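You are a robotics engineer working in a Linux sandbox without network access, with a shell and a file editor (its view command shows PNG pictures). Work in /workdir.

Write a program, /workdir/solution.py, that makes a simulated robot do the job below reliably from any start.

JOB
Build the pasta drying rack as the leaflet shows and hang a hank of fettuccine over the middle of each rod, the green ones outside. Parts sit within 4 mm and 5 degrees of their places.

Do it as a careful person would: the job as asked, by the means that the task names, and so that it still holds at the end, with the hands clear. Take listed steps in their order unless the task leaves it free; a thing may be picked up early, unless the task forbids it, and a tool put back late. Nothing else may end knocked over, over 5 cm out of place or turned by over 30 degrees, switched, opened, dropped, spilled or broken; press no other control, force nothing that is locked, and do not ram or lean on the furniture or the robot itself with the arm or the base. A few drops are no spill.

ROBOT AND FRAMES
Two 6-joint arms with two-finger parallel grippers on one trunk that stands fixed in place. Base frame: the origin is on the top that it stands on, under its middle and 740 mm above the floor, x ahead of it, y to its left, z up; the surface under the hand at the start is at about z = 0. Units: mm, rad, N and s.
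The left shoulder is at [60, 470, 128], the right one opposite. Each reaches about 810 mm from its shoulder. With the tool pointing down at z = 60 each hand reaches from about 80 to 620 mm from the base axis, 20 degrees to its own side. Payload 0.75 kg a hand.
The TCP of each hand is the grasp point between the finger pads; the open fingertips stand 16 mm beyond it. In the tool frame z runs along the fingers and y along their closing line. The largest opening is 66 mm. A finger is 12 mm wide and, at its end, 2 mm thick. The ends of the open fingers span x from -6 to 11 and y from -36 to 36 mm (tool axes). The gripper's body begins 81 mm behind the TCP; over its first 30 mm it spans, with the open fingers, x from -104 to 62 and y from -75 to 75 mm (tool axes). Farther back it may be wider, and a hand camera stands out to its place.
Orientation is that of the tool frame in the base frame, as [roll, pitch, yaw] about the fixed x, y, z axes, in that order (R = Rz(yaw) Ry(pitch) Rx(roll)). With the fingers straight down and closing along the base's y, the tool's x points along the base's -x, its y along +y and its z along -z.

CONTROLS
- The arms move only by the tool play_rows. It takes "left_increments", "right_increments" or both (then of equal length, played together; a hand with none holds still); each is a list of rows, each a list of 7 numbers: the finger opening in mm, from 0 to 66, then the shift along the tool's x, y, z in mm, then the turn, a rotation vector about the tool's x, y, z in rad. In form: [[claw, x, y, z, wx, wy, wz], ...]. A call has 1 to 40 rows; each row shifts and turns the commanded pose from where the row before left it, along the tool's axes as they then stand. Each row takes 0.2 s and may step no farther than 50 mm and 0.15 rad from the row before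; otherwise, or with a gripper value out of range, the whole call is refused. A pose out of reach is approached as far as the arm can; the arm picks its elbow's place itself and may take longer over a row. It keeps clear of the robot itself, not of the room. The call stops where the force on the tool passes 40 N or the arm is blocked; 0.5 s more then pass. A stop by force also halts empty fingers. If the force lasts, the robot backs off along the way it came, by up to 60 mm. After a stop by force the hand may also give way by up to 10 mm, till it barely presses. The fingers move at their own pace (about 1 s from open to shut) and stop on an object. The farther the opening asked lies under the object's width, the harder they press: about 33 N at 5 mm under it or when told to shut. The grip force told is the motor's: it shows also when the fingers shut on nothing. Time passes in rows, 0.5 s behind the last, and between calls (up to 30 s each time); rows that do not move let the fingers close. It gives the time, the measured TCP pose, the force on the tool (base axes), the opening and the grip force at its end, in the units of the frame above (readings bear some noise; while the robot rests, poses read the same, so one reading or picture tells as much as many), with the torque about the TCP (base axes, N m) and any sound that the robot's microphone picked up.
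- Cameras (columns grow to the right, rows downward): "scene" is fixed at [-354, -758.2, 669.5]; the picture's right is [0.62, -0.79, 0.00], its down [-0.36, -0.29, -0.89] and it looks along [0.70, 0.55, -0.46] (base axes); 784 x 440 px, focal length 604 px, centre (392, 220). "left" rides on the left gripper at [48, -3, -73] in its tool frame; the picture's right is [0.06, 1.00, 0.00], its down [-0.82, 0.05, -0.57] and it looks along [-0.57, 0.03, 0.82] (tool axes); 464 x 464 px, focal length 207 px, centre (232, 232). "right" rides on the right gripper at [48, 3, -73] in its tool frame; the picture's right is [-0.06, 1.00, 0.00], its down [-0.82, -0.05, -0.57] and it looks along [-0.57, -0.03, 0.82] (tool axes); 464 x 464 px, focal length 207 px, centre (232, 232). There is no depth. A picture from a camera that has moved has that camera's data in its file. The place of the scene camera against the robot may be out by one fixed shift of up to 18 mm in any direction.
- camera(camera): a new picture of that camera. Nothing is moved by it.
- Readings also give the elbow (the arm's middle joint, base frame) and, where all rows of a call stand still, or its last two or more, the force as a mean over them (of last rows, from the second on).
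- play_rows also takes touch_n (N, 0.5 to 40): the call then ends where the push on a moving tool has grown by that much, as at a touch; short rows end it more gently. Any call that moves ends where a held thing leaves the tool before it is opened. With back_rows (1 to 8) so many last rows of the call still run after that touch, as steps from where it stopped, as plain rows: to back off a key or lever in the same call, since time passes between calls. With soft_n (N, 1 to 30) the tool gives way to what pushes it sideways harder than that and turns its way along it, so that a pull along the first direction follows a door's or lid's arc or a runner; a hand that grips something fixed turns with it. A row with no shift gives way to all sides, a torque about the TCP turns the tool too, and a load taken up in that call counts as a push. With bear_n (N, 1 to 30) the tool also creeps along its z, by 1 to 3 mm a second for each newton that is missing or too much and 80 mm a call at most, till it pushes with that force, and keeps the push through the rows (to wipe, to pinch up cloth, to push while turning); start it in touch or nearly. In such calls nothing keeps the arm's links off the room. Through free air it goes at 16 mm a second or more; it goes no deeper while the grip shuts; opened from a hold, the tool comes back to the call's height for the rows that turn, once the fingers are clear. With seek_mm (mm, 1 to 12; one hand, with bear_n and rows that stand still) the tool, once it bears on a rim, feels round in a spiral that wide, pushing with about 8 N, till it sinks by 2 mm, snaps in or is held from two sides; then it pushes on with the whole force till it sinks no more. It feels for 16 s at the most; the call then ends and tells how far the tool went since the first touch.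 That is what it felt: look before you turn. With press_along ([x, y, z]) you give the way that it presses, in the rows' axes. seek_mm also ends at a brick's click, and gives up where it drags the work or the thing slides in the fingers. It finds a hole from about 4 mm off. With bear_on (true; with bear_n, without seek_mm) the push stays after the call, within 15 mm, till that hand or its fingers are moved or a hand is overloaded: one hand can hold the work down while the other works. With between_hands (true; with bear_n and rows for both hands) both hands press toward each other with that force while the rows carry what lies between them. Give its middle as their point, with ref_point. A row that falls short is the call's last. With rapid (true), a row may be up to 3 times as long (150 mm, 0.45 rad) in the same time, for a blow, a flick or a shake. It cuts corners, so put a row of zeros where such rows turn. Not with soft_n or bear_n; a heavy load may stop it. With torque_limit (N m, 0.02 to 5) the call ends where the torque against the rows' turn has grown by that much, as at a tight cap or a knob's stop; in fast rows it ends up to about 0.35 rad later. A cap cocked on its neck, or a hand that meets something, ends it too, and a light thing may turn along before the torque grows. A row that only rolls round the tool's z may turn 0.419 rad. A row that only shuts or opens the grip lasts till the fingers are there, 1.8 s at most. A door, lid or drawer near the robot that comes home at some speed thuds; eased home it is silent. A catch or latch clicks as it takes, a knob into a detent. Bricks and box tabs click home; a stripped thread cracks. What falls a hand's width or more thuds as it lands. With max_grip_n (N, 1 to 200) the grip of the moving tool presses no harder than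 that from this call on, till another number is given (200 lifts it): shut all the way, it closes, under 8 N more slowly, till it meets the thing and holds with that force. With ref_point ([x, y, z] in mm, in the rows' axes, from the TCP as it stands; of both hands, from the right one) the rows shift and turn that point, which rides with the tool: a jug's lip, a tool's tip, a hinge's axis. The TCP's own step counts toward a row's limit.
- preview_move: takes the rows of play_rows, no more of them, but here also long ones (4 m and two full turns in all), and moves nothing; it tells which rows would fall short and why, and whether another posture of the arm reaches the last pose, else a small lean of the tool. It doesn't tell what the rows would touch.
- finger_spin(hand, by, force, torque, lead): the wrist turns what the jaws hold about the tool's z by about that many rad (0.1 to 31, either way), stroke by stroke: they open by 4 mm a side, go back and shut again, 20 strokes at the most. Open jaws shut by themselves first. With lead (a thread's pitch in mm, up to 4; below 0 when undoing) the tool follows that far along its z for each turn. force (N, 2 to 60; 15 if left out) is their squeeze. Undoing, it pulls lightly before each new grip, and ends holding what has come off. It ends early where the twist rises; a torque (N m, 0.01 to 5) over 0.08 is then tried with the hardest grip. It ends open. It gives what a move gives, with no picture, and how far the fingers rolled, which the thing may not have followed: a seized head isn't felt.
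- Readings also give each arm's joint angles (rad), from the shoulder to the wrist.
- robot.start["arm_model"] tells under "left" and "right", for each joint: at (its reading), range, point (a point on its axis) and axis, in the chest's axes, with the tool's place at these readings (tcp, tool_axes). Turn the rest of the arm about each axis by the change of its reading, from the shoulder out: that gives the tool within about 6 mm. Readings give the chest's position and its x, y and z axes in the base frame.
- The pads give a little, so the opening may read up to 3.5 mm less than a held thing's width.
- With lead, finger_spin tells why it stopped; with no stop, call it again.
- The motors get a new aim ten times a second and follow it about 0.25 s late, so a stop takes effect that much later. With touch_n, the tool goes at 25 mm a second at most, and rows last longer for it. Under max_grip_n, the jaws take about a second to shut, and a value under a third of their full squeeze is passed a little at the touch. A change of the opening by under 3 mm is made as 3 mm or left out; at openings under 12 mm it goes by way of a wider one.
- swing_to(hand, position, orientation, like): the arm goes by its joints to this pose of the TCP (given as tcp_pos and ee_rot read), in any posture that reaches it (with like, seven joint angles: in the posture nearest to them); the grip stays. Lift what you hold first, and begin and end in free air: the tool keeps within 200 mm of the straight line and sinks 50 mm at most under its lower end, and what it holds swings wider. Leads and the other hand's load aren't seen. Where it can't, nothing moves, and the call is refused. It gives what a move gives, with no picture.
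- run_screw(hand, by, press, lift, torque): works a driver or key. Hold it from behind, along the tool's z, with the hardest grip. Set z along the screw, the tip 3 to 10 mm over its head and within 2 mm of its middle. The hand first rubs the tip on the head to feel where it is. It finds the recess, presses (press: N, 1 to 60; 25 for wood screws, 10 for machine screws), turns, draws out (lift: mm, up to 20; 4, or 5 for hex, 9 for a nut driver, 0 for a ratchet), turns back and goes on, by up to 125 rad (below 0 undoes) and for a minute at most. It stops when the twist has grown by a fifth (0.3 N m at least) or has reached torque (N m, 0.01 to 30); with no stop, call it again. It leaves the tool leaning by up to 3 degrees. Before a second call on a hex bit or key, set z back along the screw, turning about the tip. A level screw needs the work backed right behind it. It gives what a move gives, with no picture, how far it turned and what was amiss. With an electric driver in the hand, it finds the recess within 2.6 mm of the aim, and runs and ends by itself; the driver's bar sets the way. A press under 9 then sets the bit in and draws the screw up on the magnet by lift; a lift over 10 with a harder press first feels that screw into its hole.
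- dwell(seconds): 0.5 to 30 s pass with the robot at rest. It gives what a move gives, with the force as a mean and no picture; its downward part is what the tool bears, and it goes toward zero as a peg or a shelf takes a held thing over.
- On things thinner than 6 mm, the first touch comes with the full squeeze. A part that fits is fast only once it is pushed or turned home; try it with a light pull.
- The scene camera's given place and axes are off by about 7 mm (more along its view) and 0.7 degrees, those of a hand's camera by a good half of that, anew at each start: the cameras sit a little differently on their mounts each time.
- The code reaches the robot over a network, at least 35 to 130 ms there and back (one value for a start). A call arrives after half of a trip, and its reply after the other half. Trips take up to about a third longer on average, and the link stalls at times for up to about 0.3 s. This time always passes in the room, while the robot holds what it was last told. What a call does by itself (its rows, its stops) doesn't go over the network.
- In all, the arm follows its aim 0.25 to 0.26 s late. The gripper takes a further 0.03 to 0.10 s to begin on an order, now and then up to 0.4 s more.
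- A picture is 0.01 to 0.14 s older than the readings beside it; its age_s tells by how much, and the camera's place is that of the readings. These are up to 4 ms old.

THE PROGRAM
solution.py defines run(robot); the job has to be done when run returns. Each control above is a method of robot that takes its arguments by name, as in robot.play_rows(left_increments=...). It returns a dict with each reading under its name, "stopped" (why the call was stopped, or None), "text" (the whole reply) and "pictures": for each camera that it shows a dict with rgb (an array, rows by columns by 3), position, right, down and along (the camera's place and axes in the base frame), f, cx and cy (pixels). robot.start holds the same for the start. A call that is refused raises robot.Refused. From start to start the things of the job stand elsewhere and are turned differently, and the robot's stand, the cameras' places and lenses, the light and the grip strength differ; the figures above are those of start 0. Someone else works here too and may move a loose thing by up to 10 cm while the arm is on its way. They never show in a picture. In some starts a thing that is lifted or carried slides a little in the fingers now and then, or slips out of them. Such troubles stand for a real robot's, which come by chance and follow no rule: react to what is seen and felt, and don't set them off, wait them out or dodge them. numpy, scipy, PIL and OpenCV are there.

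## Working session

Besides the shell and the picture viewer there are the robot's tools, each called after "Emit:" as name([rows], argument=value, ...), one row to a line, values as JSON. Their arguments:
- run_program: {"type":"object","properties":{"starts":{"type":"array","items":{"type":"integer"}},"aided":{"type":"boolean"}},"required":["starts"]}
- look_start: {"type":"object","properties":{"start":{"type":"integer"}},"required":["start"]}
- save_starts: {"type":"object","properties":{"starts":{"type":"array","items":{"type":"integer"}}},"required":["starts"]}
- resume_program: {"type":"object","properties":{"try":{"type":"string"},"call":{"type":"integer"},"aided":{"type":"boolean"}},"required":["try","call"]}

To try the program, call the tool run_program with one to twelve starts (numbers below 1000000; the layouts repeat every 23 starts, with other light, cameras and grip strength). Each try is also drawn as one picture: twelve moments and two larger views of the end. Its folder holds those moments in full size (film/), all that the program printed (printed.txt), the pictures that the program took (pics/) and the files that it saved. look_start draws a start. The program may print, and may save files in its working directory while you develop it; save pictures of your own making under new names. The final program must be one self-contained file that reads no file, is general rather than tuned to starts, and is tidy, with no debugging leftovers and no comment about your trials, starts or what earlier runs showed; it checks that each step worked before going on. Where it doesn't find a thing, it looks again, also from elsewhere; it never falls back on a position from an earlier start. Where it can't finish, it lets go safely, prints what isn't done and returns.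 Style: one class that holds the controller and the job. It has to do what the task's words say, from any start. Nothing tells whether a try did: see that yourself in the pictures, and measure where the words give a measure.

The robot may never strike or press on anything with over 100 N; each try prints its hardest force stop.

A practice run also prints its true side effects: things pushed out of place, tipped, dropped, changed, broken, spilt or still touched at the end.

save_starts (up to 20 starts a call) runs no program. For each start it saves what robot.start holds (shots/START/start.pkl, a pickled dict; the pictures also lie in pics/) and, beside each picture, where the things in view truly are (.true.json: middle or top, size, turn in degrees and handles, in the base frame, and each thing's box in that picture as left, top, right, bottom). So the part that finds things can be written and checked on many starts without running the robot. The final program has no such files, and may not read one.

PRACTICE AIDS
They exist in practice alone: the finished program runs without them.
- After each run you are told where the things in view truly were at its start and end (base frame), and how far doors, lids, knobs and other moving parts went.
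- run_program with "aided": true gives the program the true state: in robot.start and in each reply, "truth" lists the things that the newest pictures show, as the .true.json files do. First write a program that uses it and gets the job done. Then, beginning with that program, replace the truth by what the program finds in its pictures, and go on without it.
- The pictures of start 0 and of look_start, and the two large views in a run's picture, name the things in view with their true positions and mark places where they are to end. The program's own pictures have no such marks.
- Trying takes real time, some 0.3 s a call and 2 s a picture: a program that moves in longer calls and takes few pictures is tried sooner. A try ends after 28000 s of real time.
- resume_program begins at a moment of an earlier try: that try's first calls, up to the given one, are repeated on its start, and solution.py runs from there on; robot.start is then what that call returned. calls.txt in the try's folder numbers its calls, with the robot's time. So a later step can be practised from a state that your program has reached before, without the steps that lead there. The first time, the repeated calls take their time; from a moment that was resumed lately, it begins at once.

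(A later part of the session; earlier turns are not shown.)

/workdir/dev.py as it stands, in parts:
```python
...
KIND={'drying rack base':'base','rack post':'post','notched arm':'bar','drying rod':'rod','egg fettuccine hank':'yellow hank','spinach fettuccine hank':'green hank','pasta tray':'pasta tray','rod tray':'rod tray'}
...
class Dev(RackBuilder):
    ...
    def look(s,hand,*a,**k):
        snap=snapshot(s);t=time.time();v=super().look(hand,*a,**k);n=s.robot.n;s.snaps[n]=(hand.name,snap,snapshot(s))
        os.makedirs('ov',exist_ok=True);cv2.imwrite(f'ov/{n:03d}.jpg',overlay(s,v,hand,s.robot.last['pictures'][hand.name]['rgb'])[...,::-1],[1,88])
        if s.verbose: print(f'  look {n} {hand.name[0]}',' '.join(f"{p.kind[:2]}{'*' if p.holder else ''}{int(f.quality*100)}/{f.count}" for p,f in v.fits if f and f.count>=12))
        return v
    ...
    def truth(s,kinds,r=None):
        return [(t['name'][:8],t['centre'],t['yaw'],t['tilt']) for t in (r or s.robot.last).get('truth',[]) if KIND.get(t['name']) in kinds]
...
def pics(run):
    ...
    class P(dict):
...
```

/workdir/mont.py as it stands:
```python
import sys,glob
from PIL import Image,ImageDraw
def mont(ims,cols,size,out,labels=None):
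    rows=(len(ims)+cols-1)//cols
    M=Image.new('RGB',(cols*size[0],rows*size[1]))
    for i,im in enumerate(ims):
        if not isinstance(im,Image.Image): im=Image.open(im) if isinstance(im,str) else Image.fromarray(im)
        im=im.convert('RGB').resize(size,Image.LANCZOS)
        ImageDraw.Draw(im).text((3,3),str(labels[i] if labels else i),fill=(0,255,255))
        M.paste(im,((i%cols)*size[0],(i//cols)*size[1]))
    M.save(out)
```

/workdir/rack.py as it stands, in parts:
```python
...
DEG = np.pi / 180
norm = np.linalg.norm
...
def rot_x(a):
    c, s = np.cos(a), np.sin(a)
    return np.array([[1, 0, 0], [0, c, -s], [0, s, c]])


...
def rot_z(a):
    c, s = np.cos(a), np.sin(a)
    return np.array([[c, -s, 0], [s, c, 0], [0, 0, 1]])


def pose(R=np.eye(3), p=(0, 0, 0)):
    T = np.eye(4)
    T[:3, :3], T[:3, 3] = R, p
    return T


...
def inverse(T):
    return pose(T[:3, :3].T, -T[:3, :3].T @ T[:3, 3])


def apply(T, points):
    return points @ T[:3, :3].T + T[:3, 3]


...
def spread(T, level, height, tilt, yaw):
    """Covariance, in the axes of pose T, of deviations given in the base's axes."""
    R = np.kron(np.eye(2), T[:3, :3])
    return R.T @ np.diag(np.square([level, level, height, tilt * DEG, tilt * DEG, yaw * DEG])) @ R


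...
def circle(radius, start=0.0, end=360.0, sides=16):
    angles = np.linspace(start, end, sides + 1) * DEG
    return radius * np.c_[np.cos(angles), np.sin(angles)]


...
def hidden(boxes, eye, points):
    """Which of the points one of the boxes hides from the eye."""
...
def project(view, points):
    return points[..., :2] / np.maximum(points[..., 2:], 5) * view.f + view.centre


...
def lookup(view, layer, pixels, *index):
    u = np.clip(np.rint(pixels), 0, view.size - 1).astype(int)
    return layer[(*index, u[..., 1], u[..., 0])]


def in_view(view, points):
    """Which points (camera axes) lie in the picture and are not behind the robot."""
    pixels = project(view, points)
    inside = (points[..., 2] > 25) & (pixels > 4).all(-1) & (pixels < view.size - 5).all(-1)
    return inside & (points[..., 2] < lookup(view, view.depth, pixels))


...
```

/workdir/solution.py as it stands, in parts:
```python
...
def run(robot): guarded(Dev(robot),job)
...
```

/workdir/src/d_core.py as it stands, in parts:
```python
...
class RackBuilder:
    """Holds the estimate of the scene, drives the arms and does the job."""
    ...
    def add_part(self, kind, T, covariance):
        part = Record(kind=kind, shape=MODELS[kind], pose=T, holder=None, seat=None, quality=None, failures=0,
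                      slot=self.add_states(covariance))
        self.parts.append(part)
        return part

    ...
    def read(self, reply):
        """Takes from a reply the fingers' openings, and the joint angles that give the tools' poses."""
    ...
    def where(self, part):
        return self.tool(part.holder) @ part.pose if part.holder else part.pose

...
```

Emit:
run_program(starts=[0,1,2,3,4,5,6,7,8,9,10,11], aided=true)

```text
start 0: the program ran to its end; ended at 30 s after 18 calls; force stops 0; side effects: none; picture: runs/022_start0/film.png
truly, at the start (base frame, mm): drying rack base middle [363.0, -72.0, 12.0], turned 164.0 degrees; rack post middle [425.0, 217.0, 101.0], turned -91.0 degrees; notched arm middle [333.0, -289.0, 17.0], turned -95.0 degrees; rack post middle [424.0, 122.0, 101.0], turned -91.0 degrees; notched arm middle [327.0, -349.0, 17.0], turned -95.0 degrees; drying rod middle [238.0, 199.0, 22.0], turned -91.0 degrees; spinach fettuccine hank middle [229.0, -428.0, 59.0], turned -95.0 degrees; drying rod middle [281.0, 198.0, 22.0], turned -91.0 degrees; egg fettuccine hank middle [289.0, -434.0, 59.0], turned -95.0 degrees; drying rod middle [324.0, 198.0, 22.0], turned -91.0 degrees; egg fettuccine hank middle [408.0, -445.0, 59.0], turned -95.0 degrees; drying rod middle [367.0, 197.0, 22.0], turned -91.0 degrees; spinach fettuccine hank middle [349.0, -439.0, 59.0], turned -95.0 degrees; pasta tray middle [324.0, -377.0, 12.0], turned -95.0 degrees; rod tray middle [333.0, 198.0, 11.0], turned -91.0 degrees; leaflet middle [616.0, -462.0, 133.0], turned -89.0 degrees
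truly, at the end (base frame, mm): drying rack base middle [363.0, -72.0, 12.0], turned 164.0 degrees; rack post middle [425.0, 217.0, 101.0], turned -91.0 degrees; notched arm middle [333.0, -289.0, 17.0], turned -95.0 degrees; rack post middle [424.0, 122.0, 101.0], turned -91.0 degrees; notched arm middle [327.0, -349.0, 17.0], turned -95.0 degrees; drying rod middle [238.0, 199.0, 22.0], turned -91.0 degrees; spinach fettuccine hank middle [229.0, -428.0, 59.0], turned -95.0 degrees; drying rod middle [281.0, 198.0, 22.0], turned -91.0 degrees; egg fettuccine hank middle [289.0, -434.0, 59.0], turned -95.0 degrees; drying rod middle [324.0, 198.0, 22.0], turned -91.0 degrees; egg fettuccine hank middle [408.0, -445.0, 59.0], turned -95.0 degrees; drying rod middle [367.0, 197.0, 22.0], turned -91.0 degrees; spinach fettuccine hank middle [349.0, -439.0, 59.0], turned -95.0 degrees; pasta tray middle [324.0, -377.0, 12.0], turned -95.0 degrees; leaflet middle [616.0, -462.0, 133.0], turned -89.0 degrees; rod tray middle [333.0, 198.0, 11.0], turned -91.0 degrees

start 1: the program ran to its end; ended at 29 s after 18 calls; force stops 0; side effects: none; picture: runs/022_start1/film.png
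truly, at the start (base frame, mm): drying rack base middle [291.0, -3.0, 12.0], turned 173.0 degrees; rack post middle [417.0, 265.0, 101.0], turned -90.0 degrees; notched arm middle [323.0, -228.0, 17.0], turned -88.0 degrees; rack post middle [417.0, 170.0, 101.0], turned -90.0 degrees; notched arm middle [325.0, -288.0, 17.0], turned -88.0 degrees; drying rod middle [212.0, 241.0, 20.0], turned -101.0 degrees; spinach fettuccine hank middle [238.0, -379.0, 59.0], turned -88.0 degrees; drying rod middle [273.0, 245.0, 22.0], turned -90.0 degrees; egg fettuccine hank middle [298.0, -377.0, 59.0], turned -88.0 degrees; drying rod middle [316.0, 245.0, 22.0], turned -90.0 degrees; egg fettuccine hank middle [418.0, -373.0, 59.0], turned -88.0 degrees; drying rod middle [359.0, 245.0, 22.0], turned -90.0 degrees; spinach fettuccine hank middle [358.0, -375.0, 59.0], turned -88.0 degrees; rod tray middle [325.0, 245.0, 11.0], turned -90.0 degrees; pasta tray middle [326.0, -316.0, 12.0], turned -88.0 degrees; leaflet middle [612.0, -410.0, 133.0], turned -92.0 degrees
truly, at the end (base frame, mm): drying rack base middle [291.0, -3.0, 12.0], turned 173.0 degrees; rack post middle [417.0, 265.0, 101.0], turned -90.0 degrees; notched arm middle [323.0, -228.0, 17.0], turned -88.0 degrees; rack post middle [417.0, 170.0, 101.0], turned -90.0 degrees; notched arm middle [325.0, -288.0, 17.0], turned -88.0 degrees; drying rod middle [212.0, 241.0, 20.0], turned -101.0 degrees; spinach fettuccine hank middle [238.0, -379.0, 59.0], turned -88.0 degrees; drying rod middle [273.0, 245.0, 22.0], turned -90.0 degrees; egg fettuccine hank middle [298.0, -377.0, 59.0], turned -88.0 degrees; drying rod middle [316.0, 245.0, 22.0], turned -90.0 degrees; egg fettuccine hank middle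 [418.0, -373.0, 59.0], turned -88.0 degrees; drying rod middle [359.0, 245.0, 22.0], turned -90.0 degrees; spinach fettuccine hank middle [358.0, -375.0, 59.0], turned -88.0 degrees; leaflet middle [612.0, -410.0, 133.0], turned -92.0 degrees; pasta tray middle [326.0, -316.0, 12.0], turned -88.0 degrees; rod tray middle [325.0, 245.0, 11.0], turned -90.0 degrees

start 2: the program ran to its end; ended at 29 s after 18 calls; force stops 0; side effects: none; picture: runs/022_start2/film.png
truly, at the start (base frame, mm): drying rack base middle [395.0, -64.0, 12.0], turned -86.0 degrees; rack post middle [417.0, 265.0, 101.0], turned -90.0 degrees; notched arm middle [325.0, -247.0, 17.0], turned -90.0 degrees; rack post middle [417.0, 170.0, 101.0], turned -90.0 degrees; notched arm middle [325.0, -307.0, 17.0], turned -90.0 degrees; drying rod middle [230.0, 245.0, 22.0], turned -90.0 degrees; spinach fettuccine hank middle [235.0, -395.0, 59.0], turned -90.0 degrees; drying rod middle [273.0, 245.0, 22.0], turned -90.0 degrees; egg fettuccine hank middle [295.0, -395.0, 59.0], turned -90.0 degrees; drying rod middle [316.0, 245.0, 22.0], turned -90.0 degrees; egg fettuccine hank middle [415.0, -395.0, 59.0], turned -90.0 degrees; drying rod middle [359.0, 245.0, 22.0], turned -90.0 degrees; spinach fettuccine hank middle [355.0, -395.0, 59.0], turned -90.0 degrees; rod tray middle [325.0, 245.0, 11.0], turned -90.0 degrees; pasta tray middle [325.0, -335.0, 12.0], turned -90.0 degrees; leaflet middle [610.0, -380.0, 133.0], turned -90.0 degrees
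truly, at the end (base frame, mm): drying rack base middle [395.0, -64.0, 12.0], turned -86.0 degrees; rack post middle [417.0, 265.0, 101.0], turned -90.0 degrees; notched arm middle [325.0, -247.0, 17.0], turned -90.0 degrees; rack post middle [417.0, 170.0, 101.0], turned -90.0 degrees; notched arm middle [325.0, -307.0, 17.0], turned -90.0 degrees; drying rod middle [230.0, 245.0, 22.0], turned -90.0 degrees; spinach fettuccine hank middle [235.0, -395.0, 59.0], turned -90.0 degrees; drying rod middle [273.0, 245.0, 22.0], turned -90.0 degrees; egg fettuccine hank middle [295.0, -395.0, 59.0], turned -90.0 degrees; drying rod middle [316.0, 245.0, 22.0], turned -90.0 degrees; egg fettuccine hank middle [415.0, -395.0, 59.0], turned -90.0 degrees; drying rod middle [359.0, 245.0, 22.0], turned -90.0 degrees; spinach fettuccine hank middle [355.0, -395.0, 59.0], turned -90.0 degrees; leaflet middle [610.0, -380.0, 133.0], turned -90.0 degrees; pasta tray middle [325.0, -335.0, 12.0], turned -90.0 degrees; rod tray middle [325.0, 245.0, 11.0], turned -90.0 degrees

start 3: the program ran to its end; ended at 30 s after 18 calls; force stops 0; side effects: none; picture: runs/022_start3/film.png
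truly, at the start (base frame, mm): drying rack base middle [290.0, -84.0, 12.0], turned 155.0 degrees; rack post middle [417.0, 215.0, 101.0], turned -90.0 degrees; notched arm middle [326.0, -297.0, 17.0], turned -92.0 degrees; rack post middle [417.0, 120.0, 101.0], turned -90.0 degrees; notched arm middle [324.0, -357.0, 17.0], turned -92.0 degrees; drying rod middle [230.0, 195.0, 22.0], turned -90.0 degrees; spinach fettuccine hank middle [231.0, -442.0, 59.0], turned -93.0 degrees; drying rod middle [273.0, 195.0, 22.0], turned -90.0 degrees; egg fettuccine hank middle [291.0, -444.0, 59.0], turned -92.0 degrees; drying rod middle [316.0, 195.0, 22.0], turned -90.0 degrees; egg fettuccine hank middle [411.0, -448.0, 59.0], turned -92.0 degrees; drying rod middle [359.0, 195.0, 22.0], turned -90.0 degrees; spinach fettuccine hank middle [351.0, -446.0, 59.0], turned -92.0 degrees; pasta tray middle [323.0, -385.0, 12.0], turned -92.0 degrees; rod tray middle [325.0, 195.0, 11.0], turned -90.0 degrees; leaflet middle [610.0, -430.0, 133.0], turned -90.0 degrees
truly, at the end (base frame, mm): drying rack base middle [290.0, -84.0, 12.0], turned 155.0 degrees; rack post middle [417.0, 215.0, 101.0], turned -90.0 degrees; notched arm middle [326.0, -297.0, 17.0], turned -92.0 degrees; rack post middle [417.0, 120.0, 101.0], turned -90.0 degrees; notched arm middle [324.0, -357.0, 17.0], turned -92.0 degrees; drying rod middle [230.0, 195.0, 22.0], turned -90.0 degrees; spinach fettuccine hank middle [231.0, -442.0, 59.0], turned -93.0 degrees; drying rod middle [273.0, 195.0, 22.0], turned -90.0 degrees; egg fettuccine hank middle [291.0, -444.0, 59.0], turned -92.0 degrees; drying rod middle [316.0, 195.0, 22.0], turned -90.0 degrees; egg fettuccine hank middle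 [411.0, -448.0, 59.0], turned -92.0 degrees; drying rod middle [359.0, 195.0, 22.0], turned -90.0 degrees; spinach fettuccine hank middle [351.0, -446.0, 59.0], turned -92.0 degrees; pasta tray middle [323.0, -385.0, 12.0], turned -92.0 degrees; leaflet middle [610.0, -430.0, 133.0], turned -90.0 degrees; rod tray middle [325.0, 195.0, 11.0], turned -90.0 degrees

start 4: the program ran to its end; ended at 29 s after 18 calls; force stops 0; side effects: none; picture: runs/022_start4/film.png
truly, at the start (base frame, mm): drying rack base middle [253.0, -48.0, 12.0], turned 75.0 degrees; rack post middle [417.0, 265.0, 101.0], turned -90.0 degrees; notched arm middle [325.0, -247.0, 17.0], turned -90.0 degrees; rack post middle [417.0, 170.0, 101.0], turned -90.0 degrees; notched arm middle [325.0, -307.0, 17.0], turned -90.0 degrees; drying rod middle [230.0, 245.0, 22.0], turned -90.0 degrees; spinach fettuccine hank middle [235.0, -395.0, 59.0], turned -90.0 degrees; drying rod middle [273.0, 245.0, 22.0], turned -90.0 degrees; egg fettuccine hank middle [295.0, -395.0, 59.0], turned -90.0 degrees; drying rod middle [316.0, 245.0, 22.0], turned -90.0 degrees; egg fettuccine hank middle [495.0, -415.0, 38.0], turned 90.0 degrees; drying rod middle [359.0, 245.0, 22.0], turned -90.0 degrees; spinach fettuccine hank middle [355.0, -395.0, 59.0], turned -90.0 degrees; rod tray middle [325.0, 245.0, 11.0], turned -90.0 degrees; pasta tray middle [325.0, -335.0, 12.0], turned -90.0 degrees; leaflet middle [611.0, -333.0, 133.0], turned -88.0 degrees
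truly, at the end (base frame, mm): drying rack base middle [253.0, -48.0, 12.0], turned 75.0 degrees; rack post middle [417.0, 265.0, 101.0], turned -90.0 degrees; notched arm middle [325.0, -247.0, 17.0], turned -90.0 degrees; rack post middle [417.0, 170.0, 101.0], turned -90.0 degrees; notched arm middle [325.0, -307.0, 17.0], turned -90.0 degrees; drying rod middle [230.0, 245.0, 22.0], turned -90.0 degrees; spinach fettuccine hank middle [235.0, -395.0, 59.0], turned -90.0 degrees; drying rod middle [273.0, 245.0, 22.0], turned -90.0 degrees; egg fettuccine hank middle [295.0, -395.0, 59.0], turned -90.0 degrees; drying rod middle [316.0, 245.0, 22.0], turned -90.0 degrees; egg fettuccine hank middle [495.0, -415.0, 38.0], turned 90.0 degrees; drying rod middle [359.0, 245.0, 22.0], turned -90.0 degrees; spinach fettuccine hank middle [355.0, -395.0, 59.0], turned -90.0 degrees; pasta tray middle [325.0, -335.0, 12.0], turned -90.0 degrees; leaflet middle [611.0, -333.0, 133.0], turned -88.0 degrees; rod tray middle [325.0, 245.0, 11.0], turned -90.0 degrees

start 5: the program ran to its end; ended at 29 s after 18 calls; force stops 0; side effects: none; picture: runs/022_start5/film.png
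truly, at the start (base frame, mm): drying rack base middle [306.0, -7.0, 12.0], turned 10.0 degrees; rack post middle [417.0, 265.0, 101.0], turned -90.0 degrees; notched arm middle [323.0, -232.0, 17.0], turned -87.0 degrees; rack post middle [417.0, 170.0, 101.0], turned -90.0 degrees; notched arm middle [325.0, -292.0, 17.0], turned -87.0 degrees; drying rod middle [230.0, 245.0, 22.0], turned -90.0 degrees; spinach fettuccine hank middle [240.0, -384.0, 59.0], turned -87.0 degrees; drying rod middle [273.0, 245.0, 22.0], turned -90.0 degrees; egg fettuccine hank middle [300.0, -381.0, 59.0], turned -87.0 degrees; drying rod middle [316.0, 245.0, 22.0], turned -90.0 degrees; egg fettuccine hank middle [420.0, -375.0, 59.0], turned -87.0 degrees; drying rod middle [359.0, 245.0, 22.0], turned -90.0 degrees; spinach fettuccine hank middle [360.0, -378.0, 59.0], turned -87.0 degrees; rod tray middle [325.0, 245.0, 11.0], turned -90.0 degrees; pasta tray middle [327.0, -320.0, 12.0], turned -87.0 degrees; leaflet middle [610.0, -384.0, 133.0], turned -88.0 degrees
truly, at the end (base frame, mm): drying rack base middle [306.0, -7.0, 12.0], turned 10.0 degrees; rack post middle [417.0, 265.0, 101.0], turned -90.0 degrees; notched arm middle [323.0, -232.0, 17.0], turned -87.0 degrees; rack post middle [417.0, 170.0, 101.0], turned -90.0 degrees; notched arm middle [325.0, -292.0, 17.0], turned -87.0 degrees; drying rod middle [230.0, 245.0, 22.0], turned -90.0 degrees; spinach fettuccine hank middle [240.0, -384.0, 59.0], turned -87.0 degrees; drying rod middle [273.0, 245.0, 22.0], turned -90.0 degrees; egg fettuccine hank middle [300.0, -381.0, 59.0], turned -87.0 degrees; drying rod middle [316.0, 245.0, 22.0], turned -90.0 degrees; egg fettuccine hank middle [420.0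, -375.0, 59.0], turned -87.0 degrees; drying rod middle [359.0, 245.0, 22.0], turned -90.0 degrees; spinach fettuccine hank middle [360.0, -378.0, 59.0], turned -87.0 degrees; leaflet middle [610.0, -384.0, 133.0], turned -88.0 degrees; pasta tray middle [327.0, -320.0, 12.0], turned -87.0 degrees; rod tray middle [325.0, 245.0, 11.0], turned -90.0 degrees

start 6: the program ran to its end; ended at 30 s after 18 calls; force stops 0; side effects: none; picture: runs/022_start6/film.png
truly, at the start (base frame, mm): drying rack base middle [247.0, -60.0, 12.0], turned -169.0 degrees; rack post middle [417.0, 265.0, 101.0], turned -90.0 degrees; notched arm middle [325.0, -247.0, 17.0], turned -92.0 degrees; rack post middle [417.0, 170.0, 101.0], turned -90.0 degrees; notched arm middle [322.0, -327.0, 17.0], turned 80.0 degrees; drying rod middle [230.0, 245.0, 22.0], turned -90.0 degrees; spinach fettuccine hank middle [229.0, -391.0, 59.0], turned -92.0 degrees; drying rod middle [273.0, 245.0, 22.0], turned -90.0 degrees; egg fettuccine hank middle [288.0, -394.0, 59.0], turned -92.0 degrees; drying rod middle [316.0, 245.0, 22.0], turned -90.0 degrees; egg fettuccine hank middle [490.0, -405.0, 35.0], turned -92.0 degrees; drying rod middle [359.0, 245.0, 22.0], turned -90.0 degrees; spinach fettuccine hank middle [348.0, -396.0, 59.0], turned -92.0 degrees; pasta tray middle [321.0, -335.0, 12.0], turned -92.0 degrees; leaflet middle [614.0, -326.0, 133.0], turned -91.0 degrees; rod tray middle [325.0, 245.0, 11.0], turned -90.0 degrees
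truly, at the end (base frame, mm): drying rack base middle [247.0, -60.0, 12.0], turned -169.0 degrees; rack post middle [417.0, 265.0, 101.0], turned -90.0 degrees; notched arm middle [325.0, -247.0, 17.0], turned -92.0 degrees; rack post middle [417.0, 170.0, 101.0], turned -90.0 degrees; notched arm middle [322.0, -327.0, 17.0], turned 80.0 degrees; drying rod middle [230.0, 245.0, 22.0], turned -90.0 degrees; spinach fettuccine hank middle [229.0, -391.0, 59.0], turned -92.0 degrees; drying rod middle [273.0, 245.0, 22.0], turned -90.0 degrees; egg fettuccine hank middle [288.0, -394.0, 59.0], turned -92.0 degrees; drying rod middle [316.0, 245.0, 22.0], turned -90.0 degrees; egg fettuccine hank middle [490.0, -405.0, 35.0], turned -92.0 degrees; drying rod middle [359.0, 245.0, 22.0], turned -90.0 degrees; spinach fettuccine hank middle [348.0, -396.0, 59.0], turned -92.0 degrees; pasta tray middle [321.0, -335.0, 12.0], turned -92.0 degrees; leaflet middle [614.0, -326.0, 133.0], turned -91.0 degrees; rod tray middle [325.0, 245.0, 11.0], turned -90.0 degrees

start 7: the program ran to its end; ended at 29 s after 18 calls; force stops 0; side effects: none; picture: runs/022_start7/film.png
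truly, at the start (base frame, mm): drying rack base middle [325.0, -141.0, 12.0], turned 13.0 degrees; rack post middle [417.0, 165.0, 101.0], turned -90.0 degrees; notched arm middle [343.0, -318.0, 17.0], turned -101.0 degrees; rack post middle [417.0, 70.0, 101.0], turned -90.0 degrees; notched arm middle [331.0, -377.0, 17.0], turned -101.0 degrees; drying rod middle [230.0, 145.0, 22.0], turned -90.0 degrees; spinach fettuccine hank middle [227.0, -447.0, 59.0], turned -101.0 degrees; drying rod middle [273.0, 145.0, 22.0], turned -90.0 degrees; egg fettuccine hank middle [285.0, -458.0, 59.0], turned -101.0 degrees; drying rod middle [316.0, 145.0, 22.0], turned -90.0 degrees; egg fettuccine hank middle [403.0, -480.0, 59.0], turned -101.0 degrees; drying rod middle [359.0, 145.0, 22.0], turned -90.0 degrees; spinach fettuccine hank middle [344.0, -469.0, 59.0], turned -101.0 degrees; pasta tray middle [326.0, -404.0, 12.0], turned -101.0 degrees; rod tray middle [325.0, 145.0, 11.0], turned -90.0 degrees; leaflet middle [615.0, -471.0, 133.0], turned -92.0 degrees
truly, at the end (base frame, mm): drying rack base middle [325.0, -141.0, 12.0], turned 13.0 degrees; rack post middle [417.0, 165.0, 101.0], turned -90.0 degrees; notched arm middle [343.0, -318.0, 17.0], turned -101.0 degrees; rack post middle [417.0, 70.0, 101.0], turned -90.0 degrees; notched arm middle [331.0, -377.0, 17.0], turned -101.0 degrees; drying rod middle [230.0, 145.0, 22.0], turned -90.0 degrees; spinach fettuccine hank middle [227.0, -447.0, 59.0], turned -101.0 degrees; drying rod middle [273.0, 145.0, 22.0], turned -90.0 degrees; egg fettuccine hank middle [285.0, -458.0, 59.0], turned -101.0 degrees; drying rod middle [316.0, 145.0, 22.0], turned -90.0 degrees; egg fettuccine hank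 middle [403.0, -480.0, 59.0], turned -101.0 degrees; drying rod middle [359.0, 145.0, 22.0], turned -90.0 degrees; spinach fettuccine hank middle [344.0, -469.0, 59.0], turned -101.0 degrees; pasta tray middle [326.0, -404.0, 12.0], turned -101.0 degrees; leaflet middle [615.0, -471.0, 133.0], turned -92.0 degrees; rod tray middle [325.0, 145.0, 11.0], turned -90.0 degrees

start 8: the program ran to its end; ended at 29 s after 18 calls; force stops 0; side effects: none; picture: runs/022_start8/film.png
truly, at the start (base frame, mm): drying rack base middle [301.0, -181.0, 12.0], turned 169.0 degrees; rack post middle [417.0, 165.0, 101.0], turned -90.0 degrees; notched arm middle [325.0, -347.0, 17.0], turned -90.0 degrees; rack post middle [417.0, 70.0, 101.0], turned -90.0 degrees; notched arm middle [325.0, -407.0, 17.0], turned -90.0 degrees; drying rod middle [230.0, 145.0, 22.0], turned -90.0 degrees; spinach fettuccine hank middle [235.0, -495.0, 59.0], turned -90.0 degrees; drying rod middle [273.0, 145.0, 22.0], turned -90.0 degrees; egg fettuccine hank middle [295.0, -495.0, 59.0], turned -90.0 degrees; drying rod middle [316.0, 145.0, 22.0], turned -90.0 degrees; egg fettuccine hank middle [415.0, -495.0, 59.0], turned -90.0 degrees; drying rod middle [359.0, 145.0, 22.0], turned -90.0 degrees; spinach fettuccine hank middle [355.0, -495.0, 59.0], turned -90.0 degrees; pasta tray middle [325.0, -435.0, 12.0], turned -90.0 degrees; leaflet middle [610.0, -480.0, 133.0], turned -90.0 degrees; rod tray middle [325.0, 145.0, 11.0], turned -90.0 degrees
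truly, at the end (base frame, mm): drying rack base middle [301.0, -181.0, 12.0], turned 169.0 degrees; rack post middle [417.0, 165.0, 101.0], turned -90.0 degrees; notched arm middle [325.0, -347.0, 17.0], turned -90.0 degrees; rack post middle [417.0, 70.0, 101.0], turned -90.0 degrees; notched arm middle [325.0, -407.0, 17.0], turned -90.0 degrees; drying rod middle [230.0, 145.0, 22.0], turned -90.0 degrees; spinach fettuccine hank middle [235.0, -495.0, 59.0], turned -90.0 degrees; drying rod middle [273.0, 145.0, 22.0], turned -90.0 degrees; egg fettuccine hank middle [295.0, -495.0, 59.0], turned -90.0 degrees; drying rod middle [316.0, 145.0, 22.0], turned -90.0 degrees; egg fettuccine hank middle [415.0, -495.0, 59.0], turned -90.0 degrees; drying rod middle [359.0, 145.0, 22.0], turned -90.0 degrees; spinach fettuccine hank middle [355.0, -495.0, 59.0], turned -90.0 degrees; pasta tray middle [325.0, -435.0, 12.0], turned -90.0 degrees; leaflet middle [610.0, -480.0, 133.0], turned -90.0 degrees; rod tray middle [325.0, 145.0, 11.0], turned -90.0 degrees

start 9: the program ran to its end; ended at 29 s after 18 calls; force stops 0; side effects: none; picture: runs/022_start9/film.png
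truly, at the start (base frame, mm): drying rack base middle [371.0, -29.0, 12.0], turned 156.0 degrees; rack post middle [417.0, 265.0, 101.0], turned -90.0 degrees; notched arm middle [325.0, -247.0, 17.0], turned -90.0 degrees; rack post middle [417.0, 170.0, 101.0], turned -90.0 degrees; notched arm middle [369.0, -186.0, 13.0], turned 95.0 degrees; drying rod middle [230.0, 245.0, 22.0], turned -90.0 degrees; spinach fettuccine hank middle [235.0, -395.0, 59.0], turned -90.0 degrees; drying rod middle [273.0, 245.0, 22.0], turned -90.0 degrees; egg fettuccine hank middle [295.0, -395.0, 59.0], turned -90.0 degrees; drying rod middle [316.0, 245.0, 22.0], turned -90.0 degrees; egg fettuccine hank middle [415.0, -395.0, 59.0], turned -90.0 degrees; drying rod middle [359.0, 245.0, 22.0], turned -90.0 degrees; spinach fettuccine hank middle [355.0, -395.0, 59.0], turned -90.0 degrees; rod tray middle [325.0, 245.0, 11.0], turned -90.0 degrees; pasta tray middle [325.0, -335.0, 12.0], turned -90.0 degrees
truly, at the end (base frame, mm): drying rack base middle [371.0, -29.0, 12.0], turned 156.0 degrees; rack post middle [417.0, 265.0, 101.0], turned -90.0 degrees; notched arm middle [325.0, -247.0, 17.0], turned -90.0 degrees; rack post middle [417.0, 170.0, 101.0], turned -90.0 degrees; notched arm middle [369.0, -186.0, 13.0], turned 95.0 degrees; drying rod middle [230.0, 245.0, 22.0], turned -90.0 degrees; spinach fettuccine hank middle [235.0, -395.0, 59.0], turned -90.0 degrees; drying rod middle [273.0, 245.0, 22.0], turned -90.0 degrees; egg fettuccine hank middle [295.0, -395.0, 59.0], turned -90.0 degrees; drying rod middle [316.0, 245.0, 22.0], turned -90.0 degrees; egg fettuccine hank middle [415.0, -395.0, 59.0], turned -90.0 degrees; drying rod middle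 [359.0, 245.0, 22.0], turned -90.0 degrees; spinach fettuccine hank middle [355.0, -395.0, 59.0], turned -90.0 degrees; leaflet middle [610.0, -380.0, 133.0], turned -90.0 degrees; pasta tray middle [325.0, -335.0, 12.0], turned -90.0 degrees; rod tray middle [325.0, 245.0, 11.0], turned -90.0 degrees

start 10: the program ran to its end; ended at 30 s after 18 calls; force stops 0; side effects: none; picture: runs/022_start10/film.png
truly, at the start (base frame, mm): drying rack base middle [298.0, -57.0, 12.0], turned -1.0 degrees; rack post middle [417.0, 265.0, 101.0], turned -90.0 degrees; notched arm middle [324.0, -251.0, 17.0], turned -92.0 degrees; rack post middle [417.0, 170.0, 101.0], turned -90.0 degrees; notched arm middle [322.0, -311.0, 17.0], turned -92.0 degrees; drying rod middle [230.0, 245.0, 22.0], turned -90.0 degrees; spinach fettuccine hank middle [229.0, -396.0, 59.0], turned -92.0 degrees; drying rod middle [273.0, 245.0, 22.0], turned -90.0 degrees; egg fettuccine hank middle [289.0, -398.0, 59.0], turned -92.0 degrees; drying rod middle [316.0, 245.0, 22.0], turned -90.0 degrees; egg fettuccine hank middle [409.0, -402.0, 59.0], turned -92.0 degrees; drying rod middle [359.0, 245.0, 22.0], turned -90.0 degrees; spinach fettuccine hank middle [349.0, -400.0, 59.0], turned -92.0 degrees; rod tray middle [325.0, 245.0, 11.0], turned -90.0 degrees; pasta tray middle [321.0, -339.0, 12.0], turned -92.0 degrees
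truly, at the end (base frame, mm): drying rack base middle [298.0, -57.0, 12.0], turned -1.0 degrees; rack post middle [417.0, 265.0, 101.0], turned -90.0 degrees; notched arm middle [324.0, -251.0, 17.0], turned -92.0 degrees; rack post middle [417.0, 170.0, 101.0], turned -90.0 degrees; notched arm middle [322.0, -311.0, 17.0], turned -92.0 degrees; drying rod middle [230.0, 245.0, 22.0], turned -90.0 degrees; spinach fettuccine hank middle [229.0, -396.0, 59.0], turned -92.0 degrees; drying rod middle [273.0, 245.0, 22.0], turned -90.0 degrees; egg fettuccine hank middle [289.0, -398.0, 59.0], turned -92.0 degrees; drying rod middle [316.0, 245.0, 22.0], turned -90.0 degrees; egg fettuccine hank middle [409.0, -402.0, 59.0], turned -92.0 degrees; drying rod middle [359.0, 245.0, 22.0], turned -90.0 degrees; spinach fettuccine hank middle [349.0, -400.0, 59.0], turned -92.0 degrees; leaflet middle [610.0, -380.0, 133.0], turned -90.0 degrees; pasta tray middle [321.0, -339.0, 12.0], turned -92.0 degrees; rod tray middle [325.0, 245.0, 11.0], turned -90.0 degrees

start 11: the program ran to its end; ended at 29 s after 18 calls; force stops 0; side effects: none; picture: runs/022_start11/film.png
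truly, at the start (base frame, mm): drying rack base middle [276.0, -26.0, 12.0], turned -26.0 degrees; rack post middle [417.0, 265.0, 101.0], turned -90.0 degrees; notched arm middle [331.0, -220.0, 17.0], turned -92.0 degrees; rack post middle [417.0, 170.0, 101.0], turned -90.0 degrees; notched arm middle [329.0, -280.0, 17.0], turned -92.0 degrees; drying rod middle [230.0, 245.0, 22.0], turned -90.0 degrees; spinach fettuccine hank middle [236.0, -365.0, 59.0], turned -92.0 degrees; drying rod middle [273.0, 245.0, 22.0], turned -90.0 degrees; egg fettuccine hank middle [292.0, -328.0, 59.0], turned -169.0 degrees; drying rod middle [316.0, 245.0, 22.0], turned -90.0 degrees; egg fettuccine hank middle [416.0, -371.0, 59.0], turned -92.0 degrees; drying rod middle [359.0, 245.0, 22.0], turned -90.0 degrees; spinach fettuccine hank middle [356.0, -369.0, 59.0], turned -92.0 degrees; rod tray middle [325.0, 245.0, 11.0], turned -90.0 degrees; pasta tray middle [328.0, -308.0, 12.0], turned -92.0 degrees; leaflet middle [610.0, -383.0, 133.0], turned -90.0 degrees
truly, at the end (base frame, mm): drying rack base middle [276.0, -26.0, 12.0], turned -26.0 degrees; rack post middle [417.0, 265.0, 101.0], turned -90.0 degrees; notched arm middle [331.0, -220.0, 17.0], turned -92.0 degrees; rack post middle [417.0, 170.0, 101.0], turned -90.0 degrees; notched arm middle [329.0, -280.0, 17.0], turned -92.0 degrees; drying rod middle [230.0, 245.0, 22.0], turned -90.0 degrees; spinach fettuccine hank middle [236.0, -365.0, 59.0], turned -92.0 degrees; drying rod middle [273.0, 245.0, 22.0], turned -90.0 degrees; egg fettuccine hank middle [292.0, -328.0, 59.0], turned -169.0 degrees; drying rod middle [316.0, 245.0, 22.0], turned -90.0 degrees; egg fettuccine hank middle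 [416.0, -371.0, 59.0], turned -92.0 degrees; drying rod middle [359.0, 245.0, 22.0], turned -90.0 degrees; spinach fettuccine hank middle [356.0, -369.0, 59.0], turned -92.0 degrees; leaflet middle [610.0, -383.0, 133.0], turned -90.0 degrees; pasta tray middle [328.0, -308.0, 12.0], turned -92.0 degrees; rod tray middle [325.0, 245.0, 11.0], turned -90.0 degrees
```

```bash
cd /workdir; ls runs
```

```text
002_start1
004_start0
005_start0
006_start0
007_start0
008_start0
009_start0
010_start0
011_start0
012_start0
013_start0
014_start0
015_start0
016_start0
017_start0
018_start0
019_start0
020_start0
021_start0
022_start0
022_start1
022_start10
022_start11
022_start2
022_start3
022_start4
022_start5
022_start6
022_start7
022_start8
022_start9
```

```bash
cd /workdir && python3 -c "
from mont import mont
import glob
ims=[f for n in (4,9) for f in sorted(glob.glob(f'runs/022_start{n}/pics/*.png')) if '000_' not in f][0:]
ims=ims[2:10]+ims[12:]
mont(ims,4,(464,464),'v/m.png',[i[9:] for i in ims])
"
```

```text
(no output)
```

View /workdir/v/m.png

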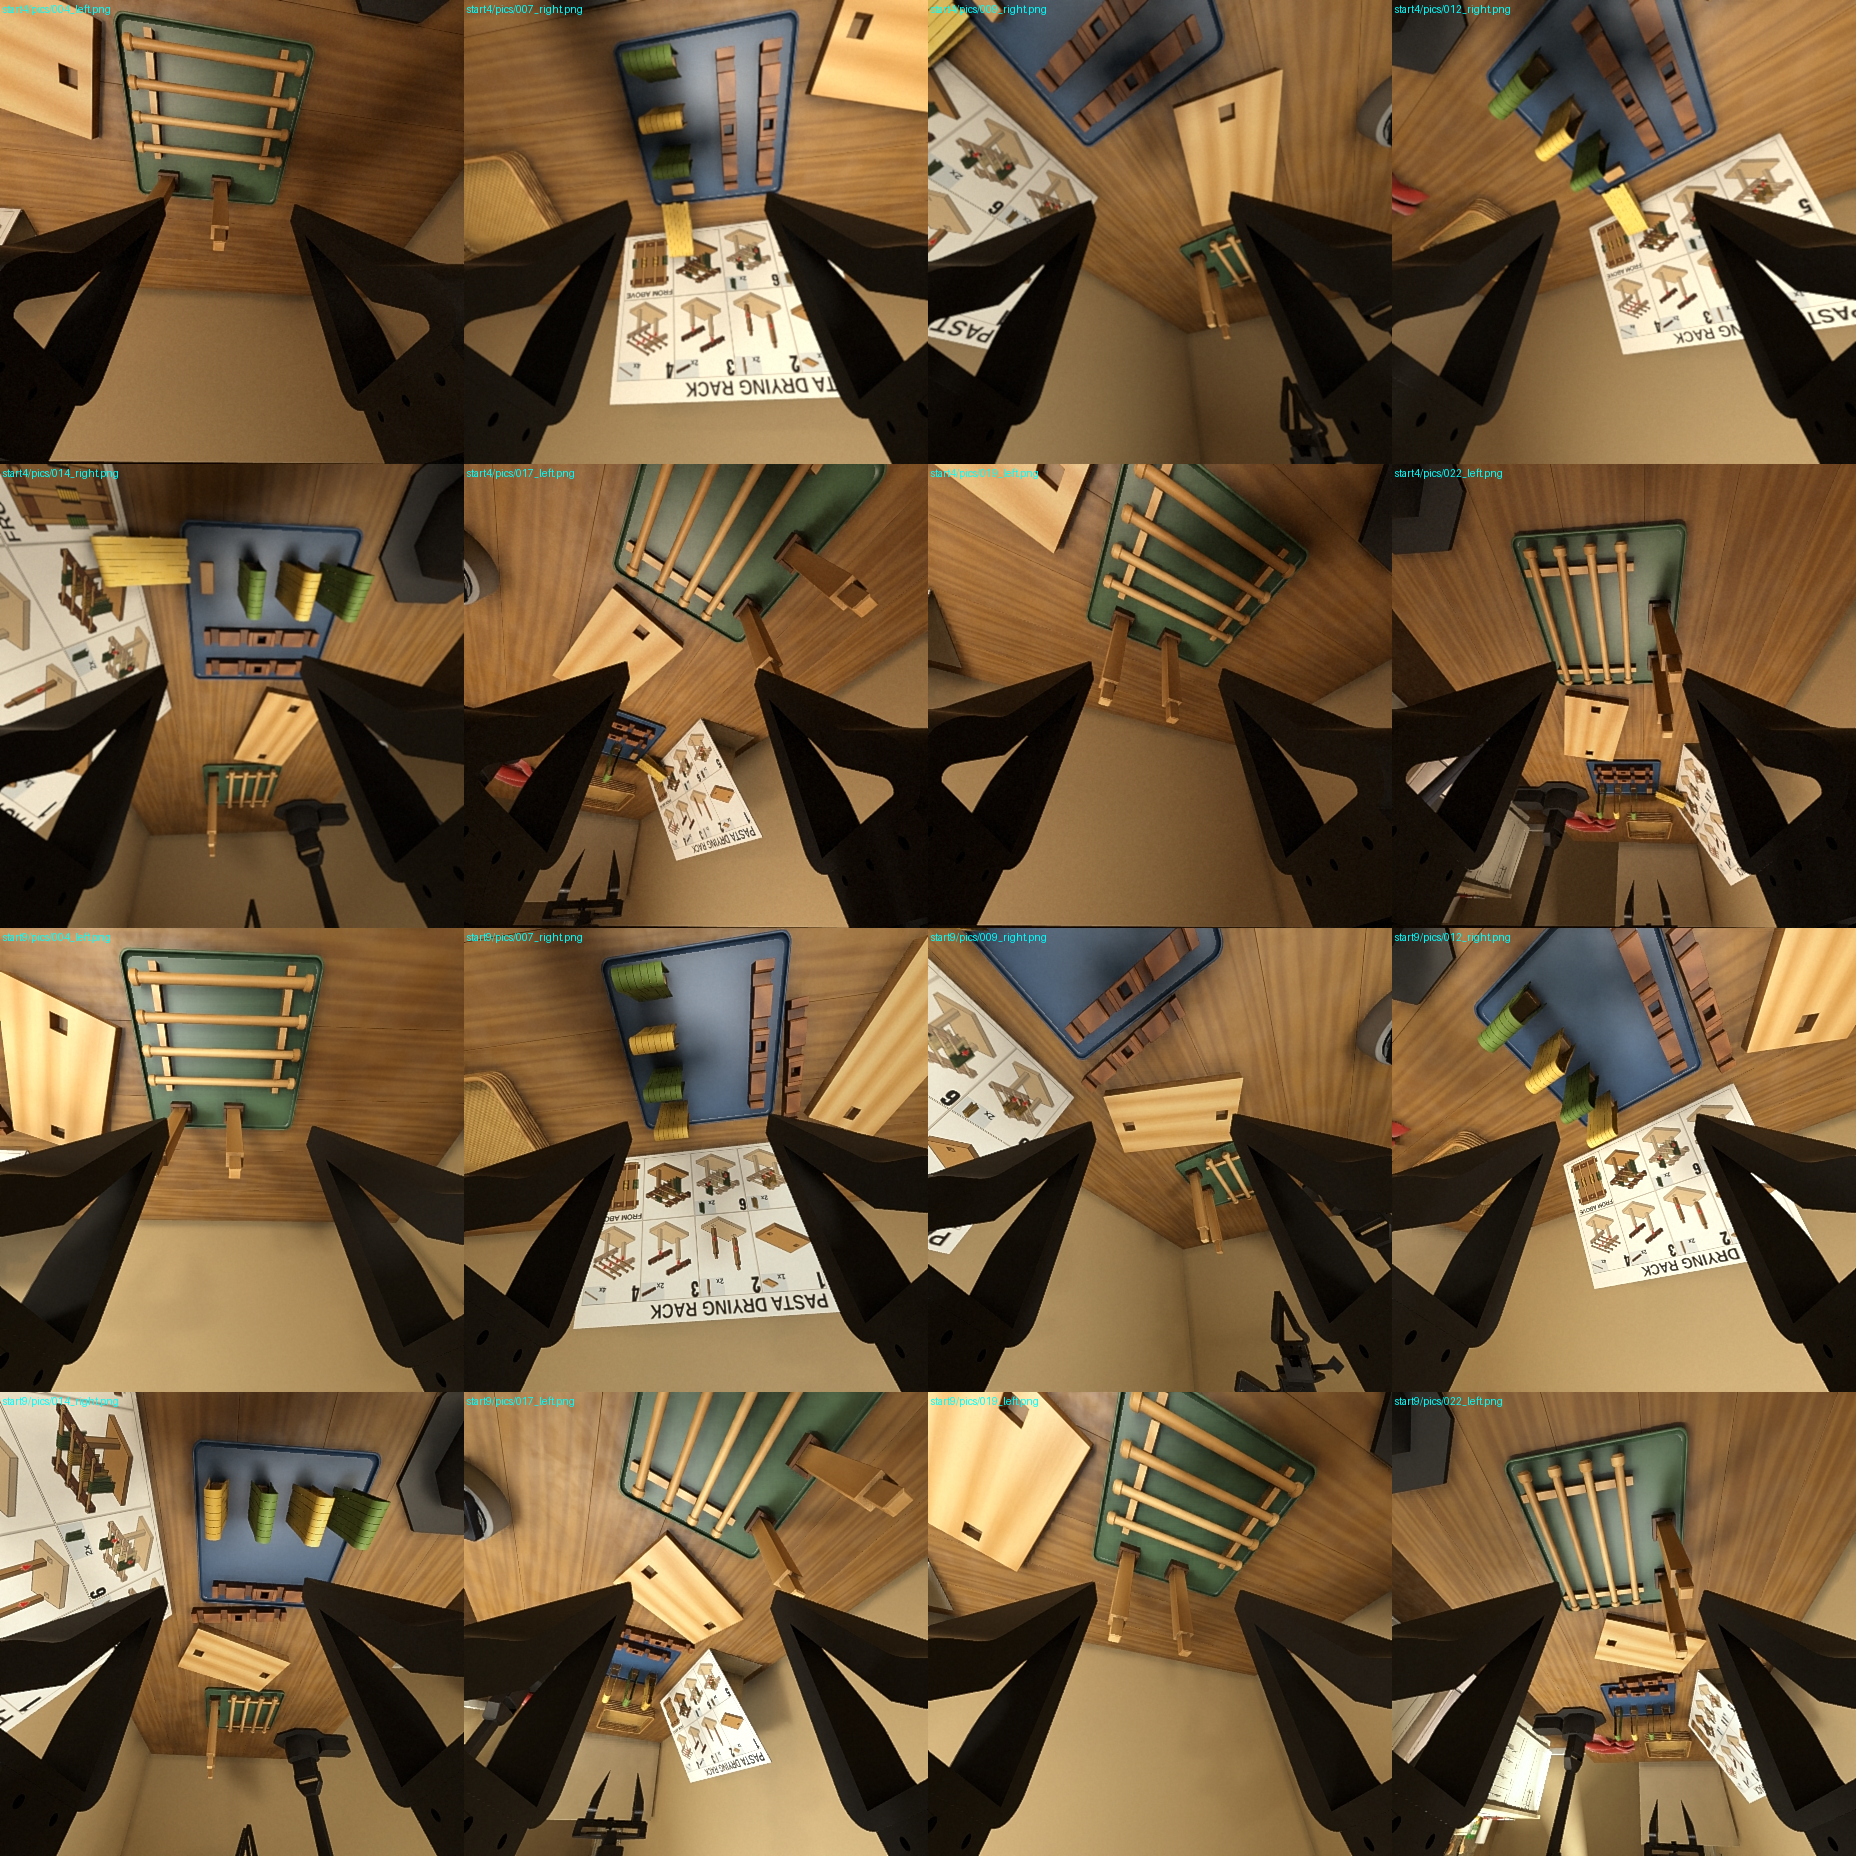

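```bash
cd /workdir && cat > replay.py <<'E'
from dev import *
class Replay:
    "plays the looks of a logged run back"
    class Refused(Exception): pass
    def __init__(s,run):
        s.P,s.log,s.snaps=pics(run);n=int(run.split('start')[1])
        p=f'/workdir/runs/{run}/start.pkl'
        s.start=pickle.load(open(p if os.path.exists(p) else f'/workdir/shots/{n}/start.pkl','rb'))
        s.truth={}
        for l in s.log:
            for t in l[3].get('truth',[]): s.truth[t['name'],tuple(t['centre'])]=t
        s.truth=list(s.truth.values())
    def looks(s,b):
        for n,name,k,r in s.log:
            if name=='camera': s.n=n;yield b.hands[k['camera']=='right']
            else: b.read(r)
    def camera(s,camera): return {'pictures':{camera:s.P[s.n]}}
def true_pose(t): return pose(rot_z(t['yaw']*DEG)@rot_x(t['tilt']*DEG*(-1 if np.sin(t['yaw']*DEG)<0 else 1)),t['centre'])
E
cat > col.py <<'E'
from replay import *
out={};cams={}
for n in range(12):
    r=Replay(f'022_start{n}');b=RackBuilder(r)
    for t in r.truth:
        if t['name'] in KIND:
            T=true_pose(t);b.add_part(KIND[t['name']],T,spread(T,.5,.3,.1 if t['name'].endswith(('base','tray')) else .5 if t['tilt']<5 else 5,.5))
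    for h in r.looks(b):
        v=b.look(h,True);cams[n,r.n]=v.camera
        print(n,r.n,h.name[0],' '.join(f"{p.kind[:2]}{int(f.quality*100)}" for p,f in v.fits))
        rng=np.random.default_rng(0);eye=v.camera[:3,3]
        def take(kind,W,skip=None):
            C=apply(inverse(v.camera),W);k=in_view(v,C)&(norm(C,axis=1)<550)
            for o in b.parts:
                if o is not skip: bk=inverse(o.pose);k&=~hidden(o.shape.boxes+np.array([[-3],[3]])*('tray' not in o.kind),apply(bk,eye),apply(bk,W))
            if k.sum()>3: out.setdefault(kind,[]).append((n,r.n,lookup(v,v.image,project(v,C[k]))))
        for p,f in v.fits:
            if f.quality<.55: continue
            lo,hi=p.shape.boxes[:,0].min(0),p.shape.boxes[:,1].max(0);W=(rng.random((60,3))-.5)*(hi-lo)*np.where(hi-lo>40,.8,.3)
            if 'tray' in p.kind: W[:,2]=lo[2]+5
            take(p.kind,apply(p.pose,W),p)
        take('table',np.c_[rng.uniform(150,480,400),rng.uniform(-550,450,400),np.ones(400)])
pickle.dump((out,cams),open('col.pkl','wb'))
E
time python3 col.py | awk 'NR<=30'
```

```text
0 1 l ba87 ro96 pa100 ro84 ro82 ro83 ro88 po89
0 2 r ba97 pa86 ba89 ba90 gr70 ye77 gr74
0 4 l ro91 ro80 ro82 ro75 ro82 po93
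0 6 r ba97 pa98 ba91 ba91 gr84 ye93 ye94 gr82
0 8 r ba96 pa100 ba85 ba84 po70
0 10 r ba97 pa82 ba86 ba86 gr69 ye80 ye75 gr72
0 12 r pa93 ba90 ba86 gr98 ye98 ye100 gr94
0 14 l ba90 ro100 ro68 ro68 ro73 ro83 po93 po97
0 16 l ba92 ro98 ro82 ro82 ro82 ro89 po89 po81
0 18 l ro99 ro73 ro72 ro68 ro71 po93 po72
1 1 l ba97 ro100 pa100 ro82 ro79 ro78 ba94 po77
1 2 r ba98 pa97 ba89 ba92 gr80 ye90 gr82
1 4 l ba96 ro99 ro82 ro78 ro85 ro86 po96
1 6 r ba99 pa99 ba94 ba94 gr99 ye100 ye100 gr99
1 8 r ba97 pa100 ba88 ba89 ye74
1 10 r ba100 pa90 ba90 ba88 gr77 ye90 ye96 gr90
1 12 r pa97 ba95 ba91 gr91 ye89 ye89 gr85
1 14 l ba96 ro96 ro73 ro67 ro89 ro97 po84 po89
1 16 l ba75 ro95 ro85 ro90 ro91 ro93 po85 po89
1 18 l ro94 ro78 ro62 ro66 ro68 po88 po87
2 1 l ba91 ro91 pa96 ro79 ro82 ro85 ro75 ba85
2 2 r ba93 pa97 ba90 ba93 gr77 ye87 gr80
2 4 l ba90 ro99 ro80 ro79 ro81 ro84 po92 po91
2 6 r ba97 pa99 ba94 ba93 gr94 ye97 ye95 gr96
2 8 r ba92 pa98 ba86 ba89
2 10 r ba94 pa92 ba91 ba89 gr85 ye85 ye96 gr84
2 12 r pa95 ba89 ba95 gr98 ye93 ye89 gr89
2 14 l ba91 ro100 ro77 ro83 ro78 ro92 po93 po90
2 16 l ba92 ro97 ro87 ro89 ro87 ro94 po91 po94
2 18 l ro96 ro72 ro67 ro67 ro63 po90 po84
real	0m23.758s
user	0m23.315s
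sys	0m0.767s
```

```bash
cd /workdir && cat > col2.py <<'E'
from dev import *
out,cams=pickle.load(open('col.pkl','rb'))
cols={'base':(255,255,200),'post':(255,160,0),'bar':(255,60,60),'rod':(255,0,255),'yellow hank':(255,255,0),'green hank':(0,255,0),'pasta tray':(80,80,255),'rod tray':(0,160,140),'table':(130,130,130)}
im=np.zeros((800,1800,3),np.uint8)
tab={(n,c):np.median(px,0) for n,c,px in out['table']}
for k in ['table']+[k for k in cols if k!='table']:
    A=np.vstack([px for n,c,px in out[k]]);L=np.log(A+8)
    B=np.vstack([np.log(px+8)-np.log(tab[n,c]+8) for n,c,px in out[k]])
    F=np.c_[L[:,0]-L[:,1],L[:,1]-L[:,2],L[:,1]];G=np.c_[B[:,0]-B[:,1],B[:,1]-B[:,2],B[:,1]]
    print('%-12s'%k,len(A),np.percentile(F,[10,50,90],axis=0).T.round(2).tolist(),'rel',np.percentile(G,[10,50,90],axis=0).T.round(2).tolist())
    i=np.random.permutation(len(A))[:1500]
    for f in F[i]:
        cv2.circle(im,(int(400+f[0]*500),int(500-f[1]*330)),1,cols[k],-1)
        cv2.circle(im,(int(1300+f[0]*500),int(800-(f[2]-2.8)*280)),1,cols[k],-1)
cv2.imwrite('v/m.png',im[...,::-1])
E
python3 col2.py
```

```text
table        7843 [[0.25, 0.33, 0.4], [0.36, 0.53, 0.66], [4.37, 4.78, 5.03]] rel [[-0.07, -0.0, 0.05], [-0.15, -0.0, 0.11], [-0.37, 0.0, 0.2]]
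base         3800 [[0.09, 0.2, 0.29], [0.34, 0.45, 0.56], [5.1, 5.31, 5.46]] rel [[-0.23, -0.11, -0.03], [-0.21, -0.06, 0.06], [0.36, 0.49, 0.64]]
post         5529 [[0.37, 0.44, 0.57], [0.66, 0.79, 1.02], [3.95, 4.5, 4.78]] rel [[0.01, 0.12, 0.23], [0.09, 0.28, 0.53], [-0.79, -0.33, 0.13]]
bar          6879 [[0.27, 0.37, 0.47], [0.22, 0.34, 0.47], [3.99, 4.64, 4.96]] rel [[-0.04, 0.05, 0.14], [-0.3, -0.18, -0.05], [-0.78, -0.15, 0.13]]
rod          12538 [[0.16, 0.26, 0.37], [0.37, 0.49, 0.66], [4.8, 5.18, 5.39]] rel [[-0.19, -0.06, 0.05], [-0.18, -0.02, 0.13], [0.05, 0.4, 0.71]]
yellow hank  4692 [[0.16, 0.29, 0.4], [0.65, 0.86, 1.06], [3.95, 4.73, 5.37]] rel [[-0.17, -0.03, 0.07], [0.12, 0.35, 0.54], [-0.82, -0.09, 0.55]]
green hank   5037 [[-0.15, -0.07, 0.24], [0.57, 0.79, 0.95], [3.61, 4.23, 5.0]] rel [[-0.47, -0.39, -0.07], [0.04, 0.27, 0.43], [-1.19, -0.58, 0.21]]
pasta tray   1123 [[-0.19, -0.1, -0.02], [-0.17, -0.08, -0.0], [4.03, 4.52, 4.93]] rel [[-0.51, -0.42, -0.34], [-0.7, -0.61, -0.51], [-0.78, -0.26, 0.12]]
rod tray     1884 [[-0.18, -0.07, 0.2], [0.17, 0.32, 0.5], [4.03, 4.75, 5.08]] rel [[-0.52, -0.39, -0.13], [-0.35, -0.21, -0.04], [-0.74, -0.03, 0.37]]
```

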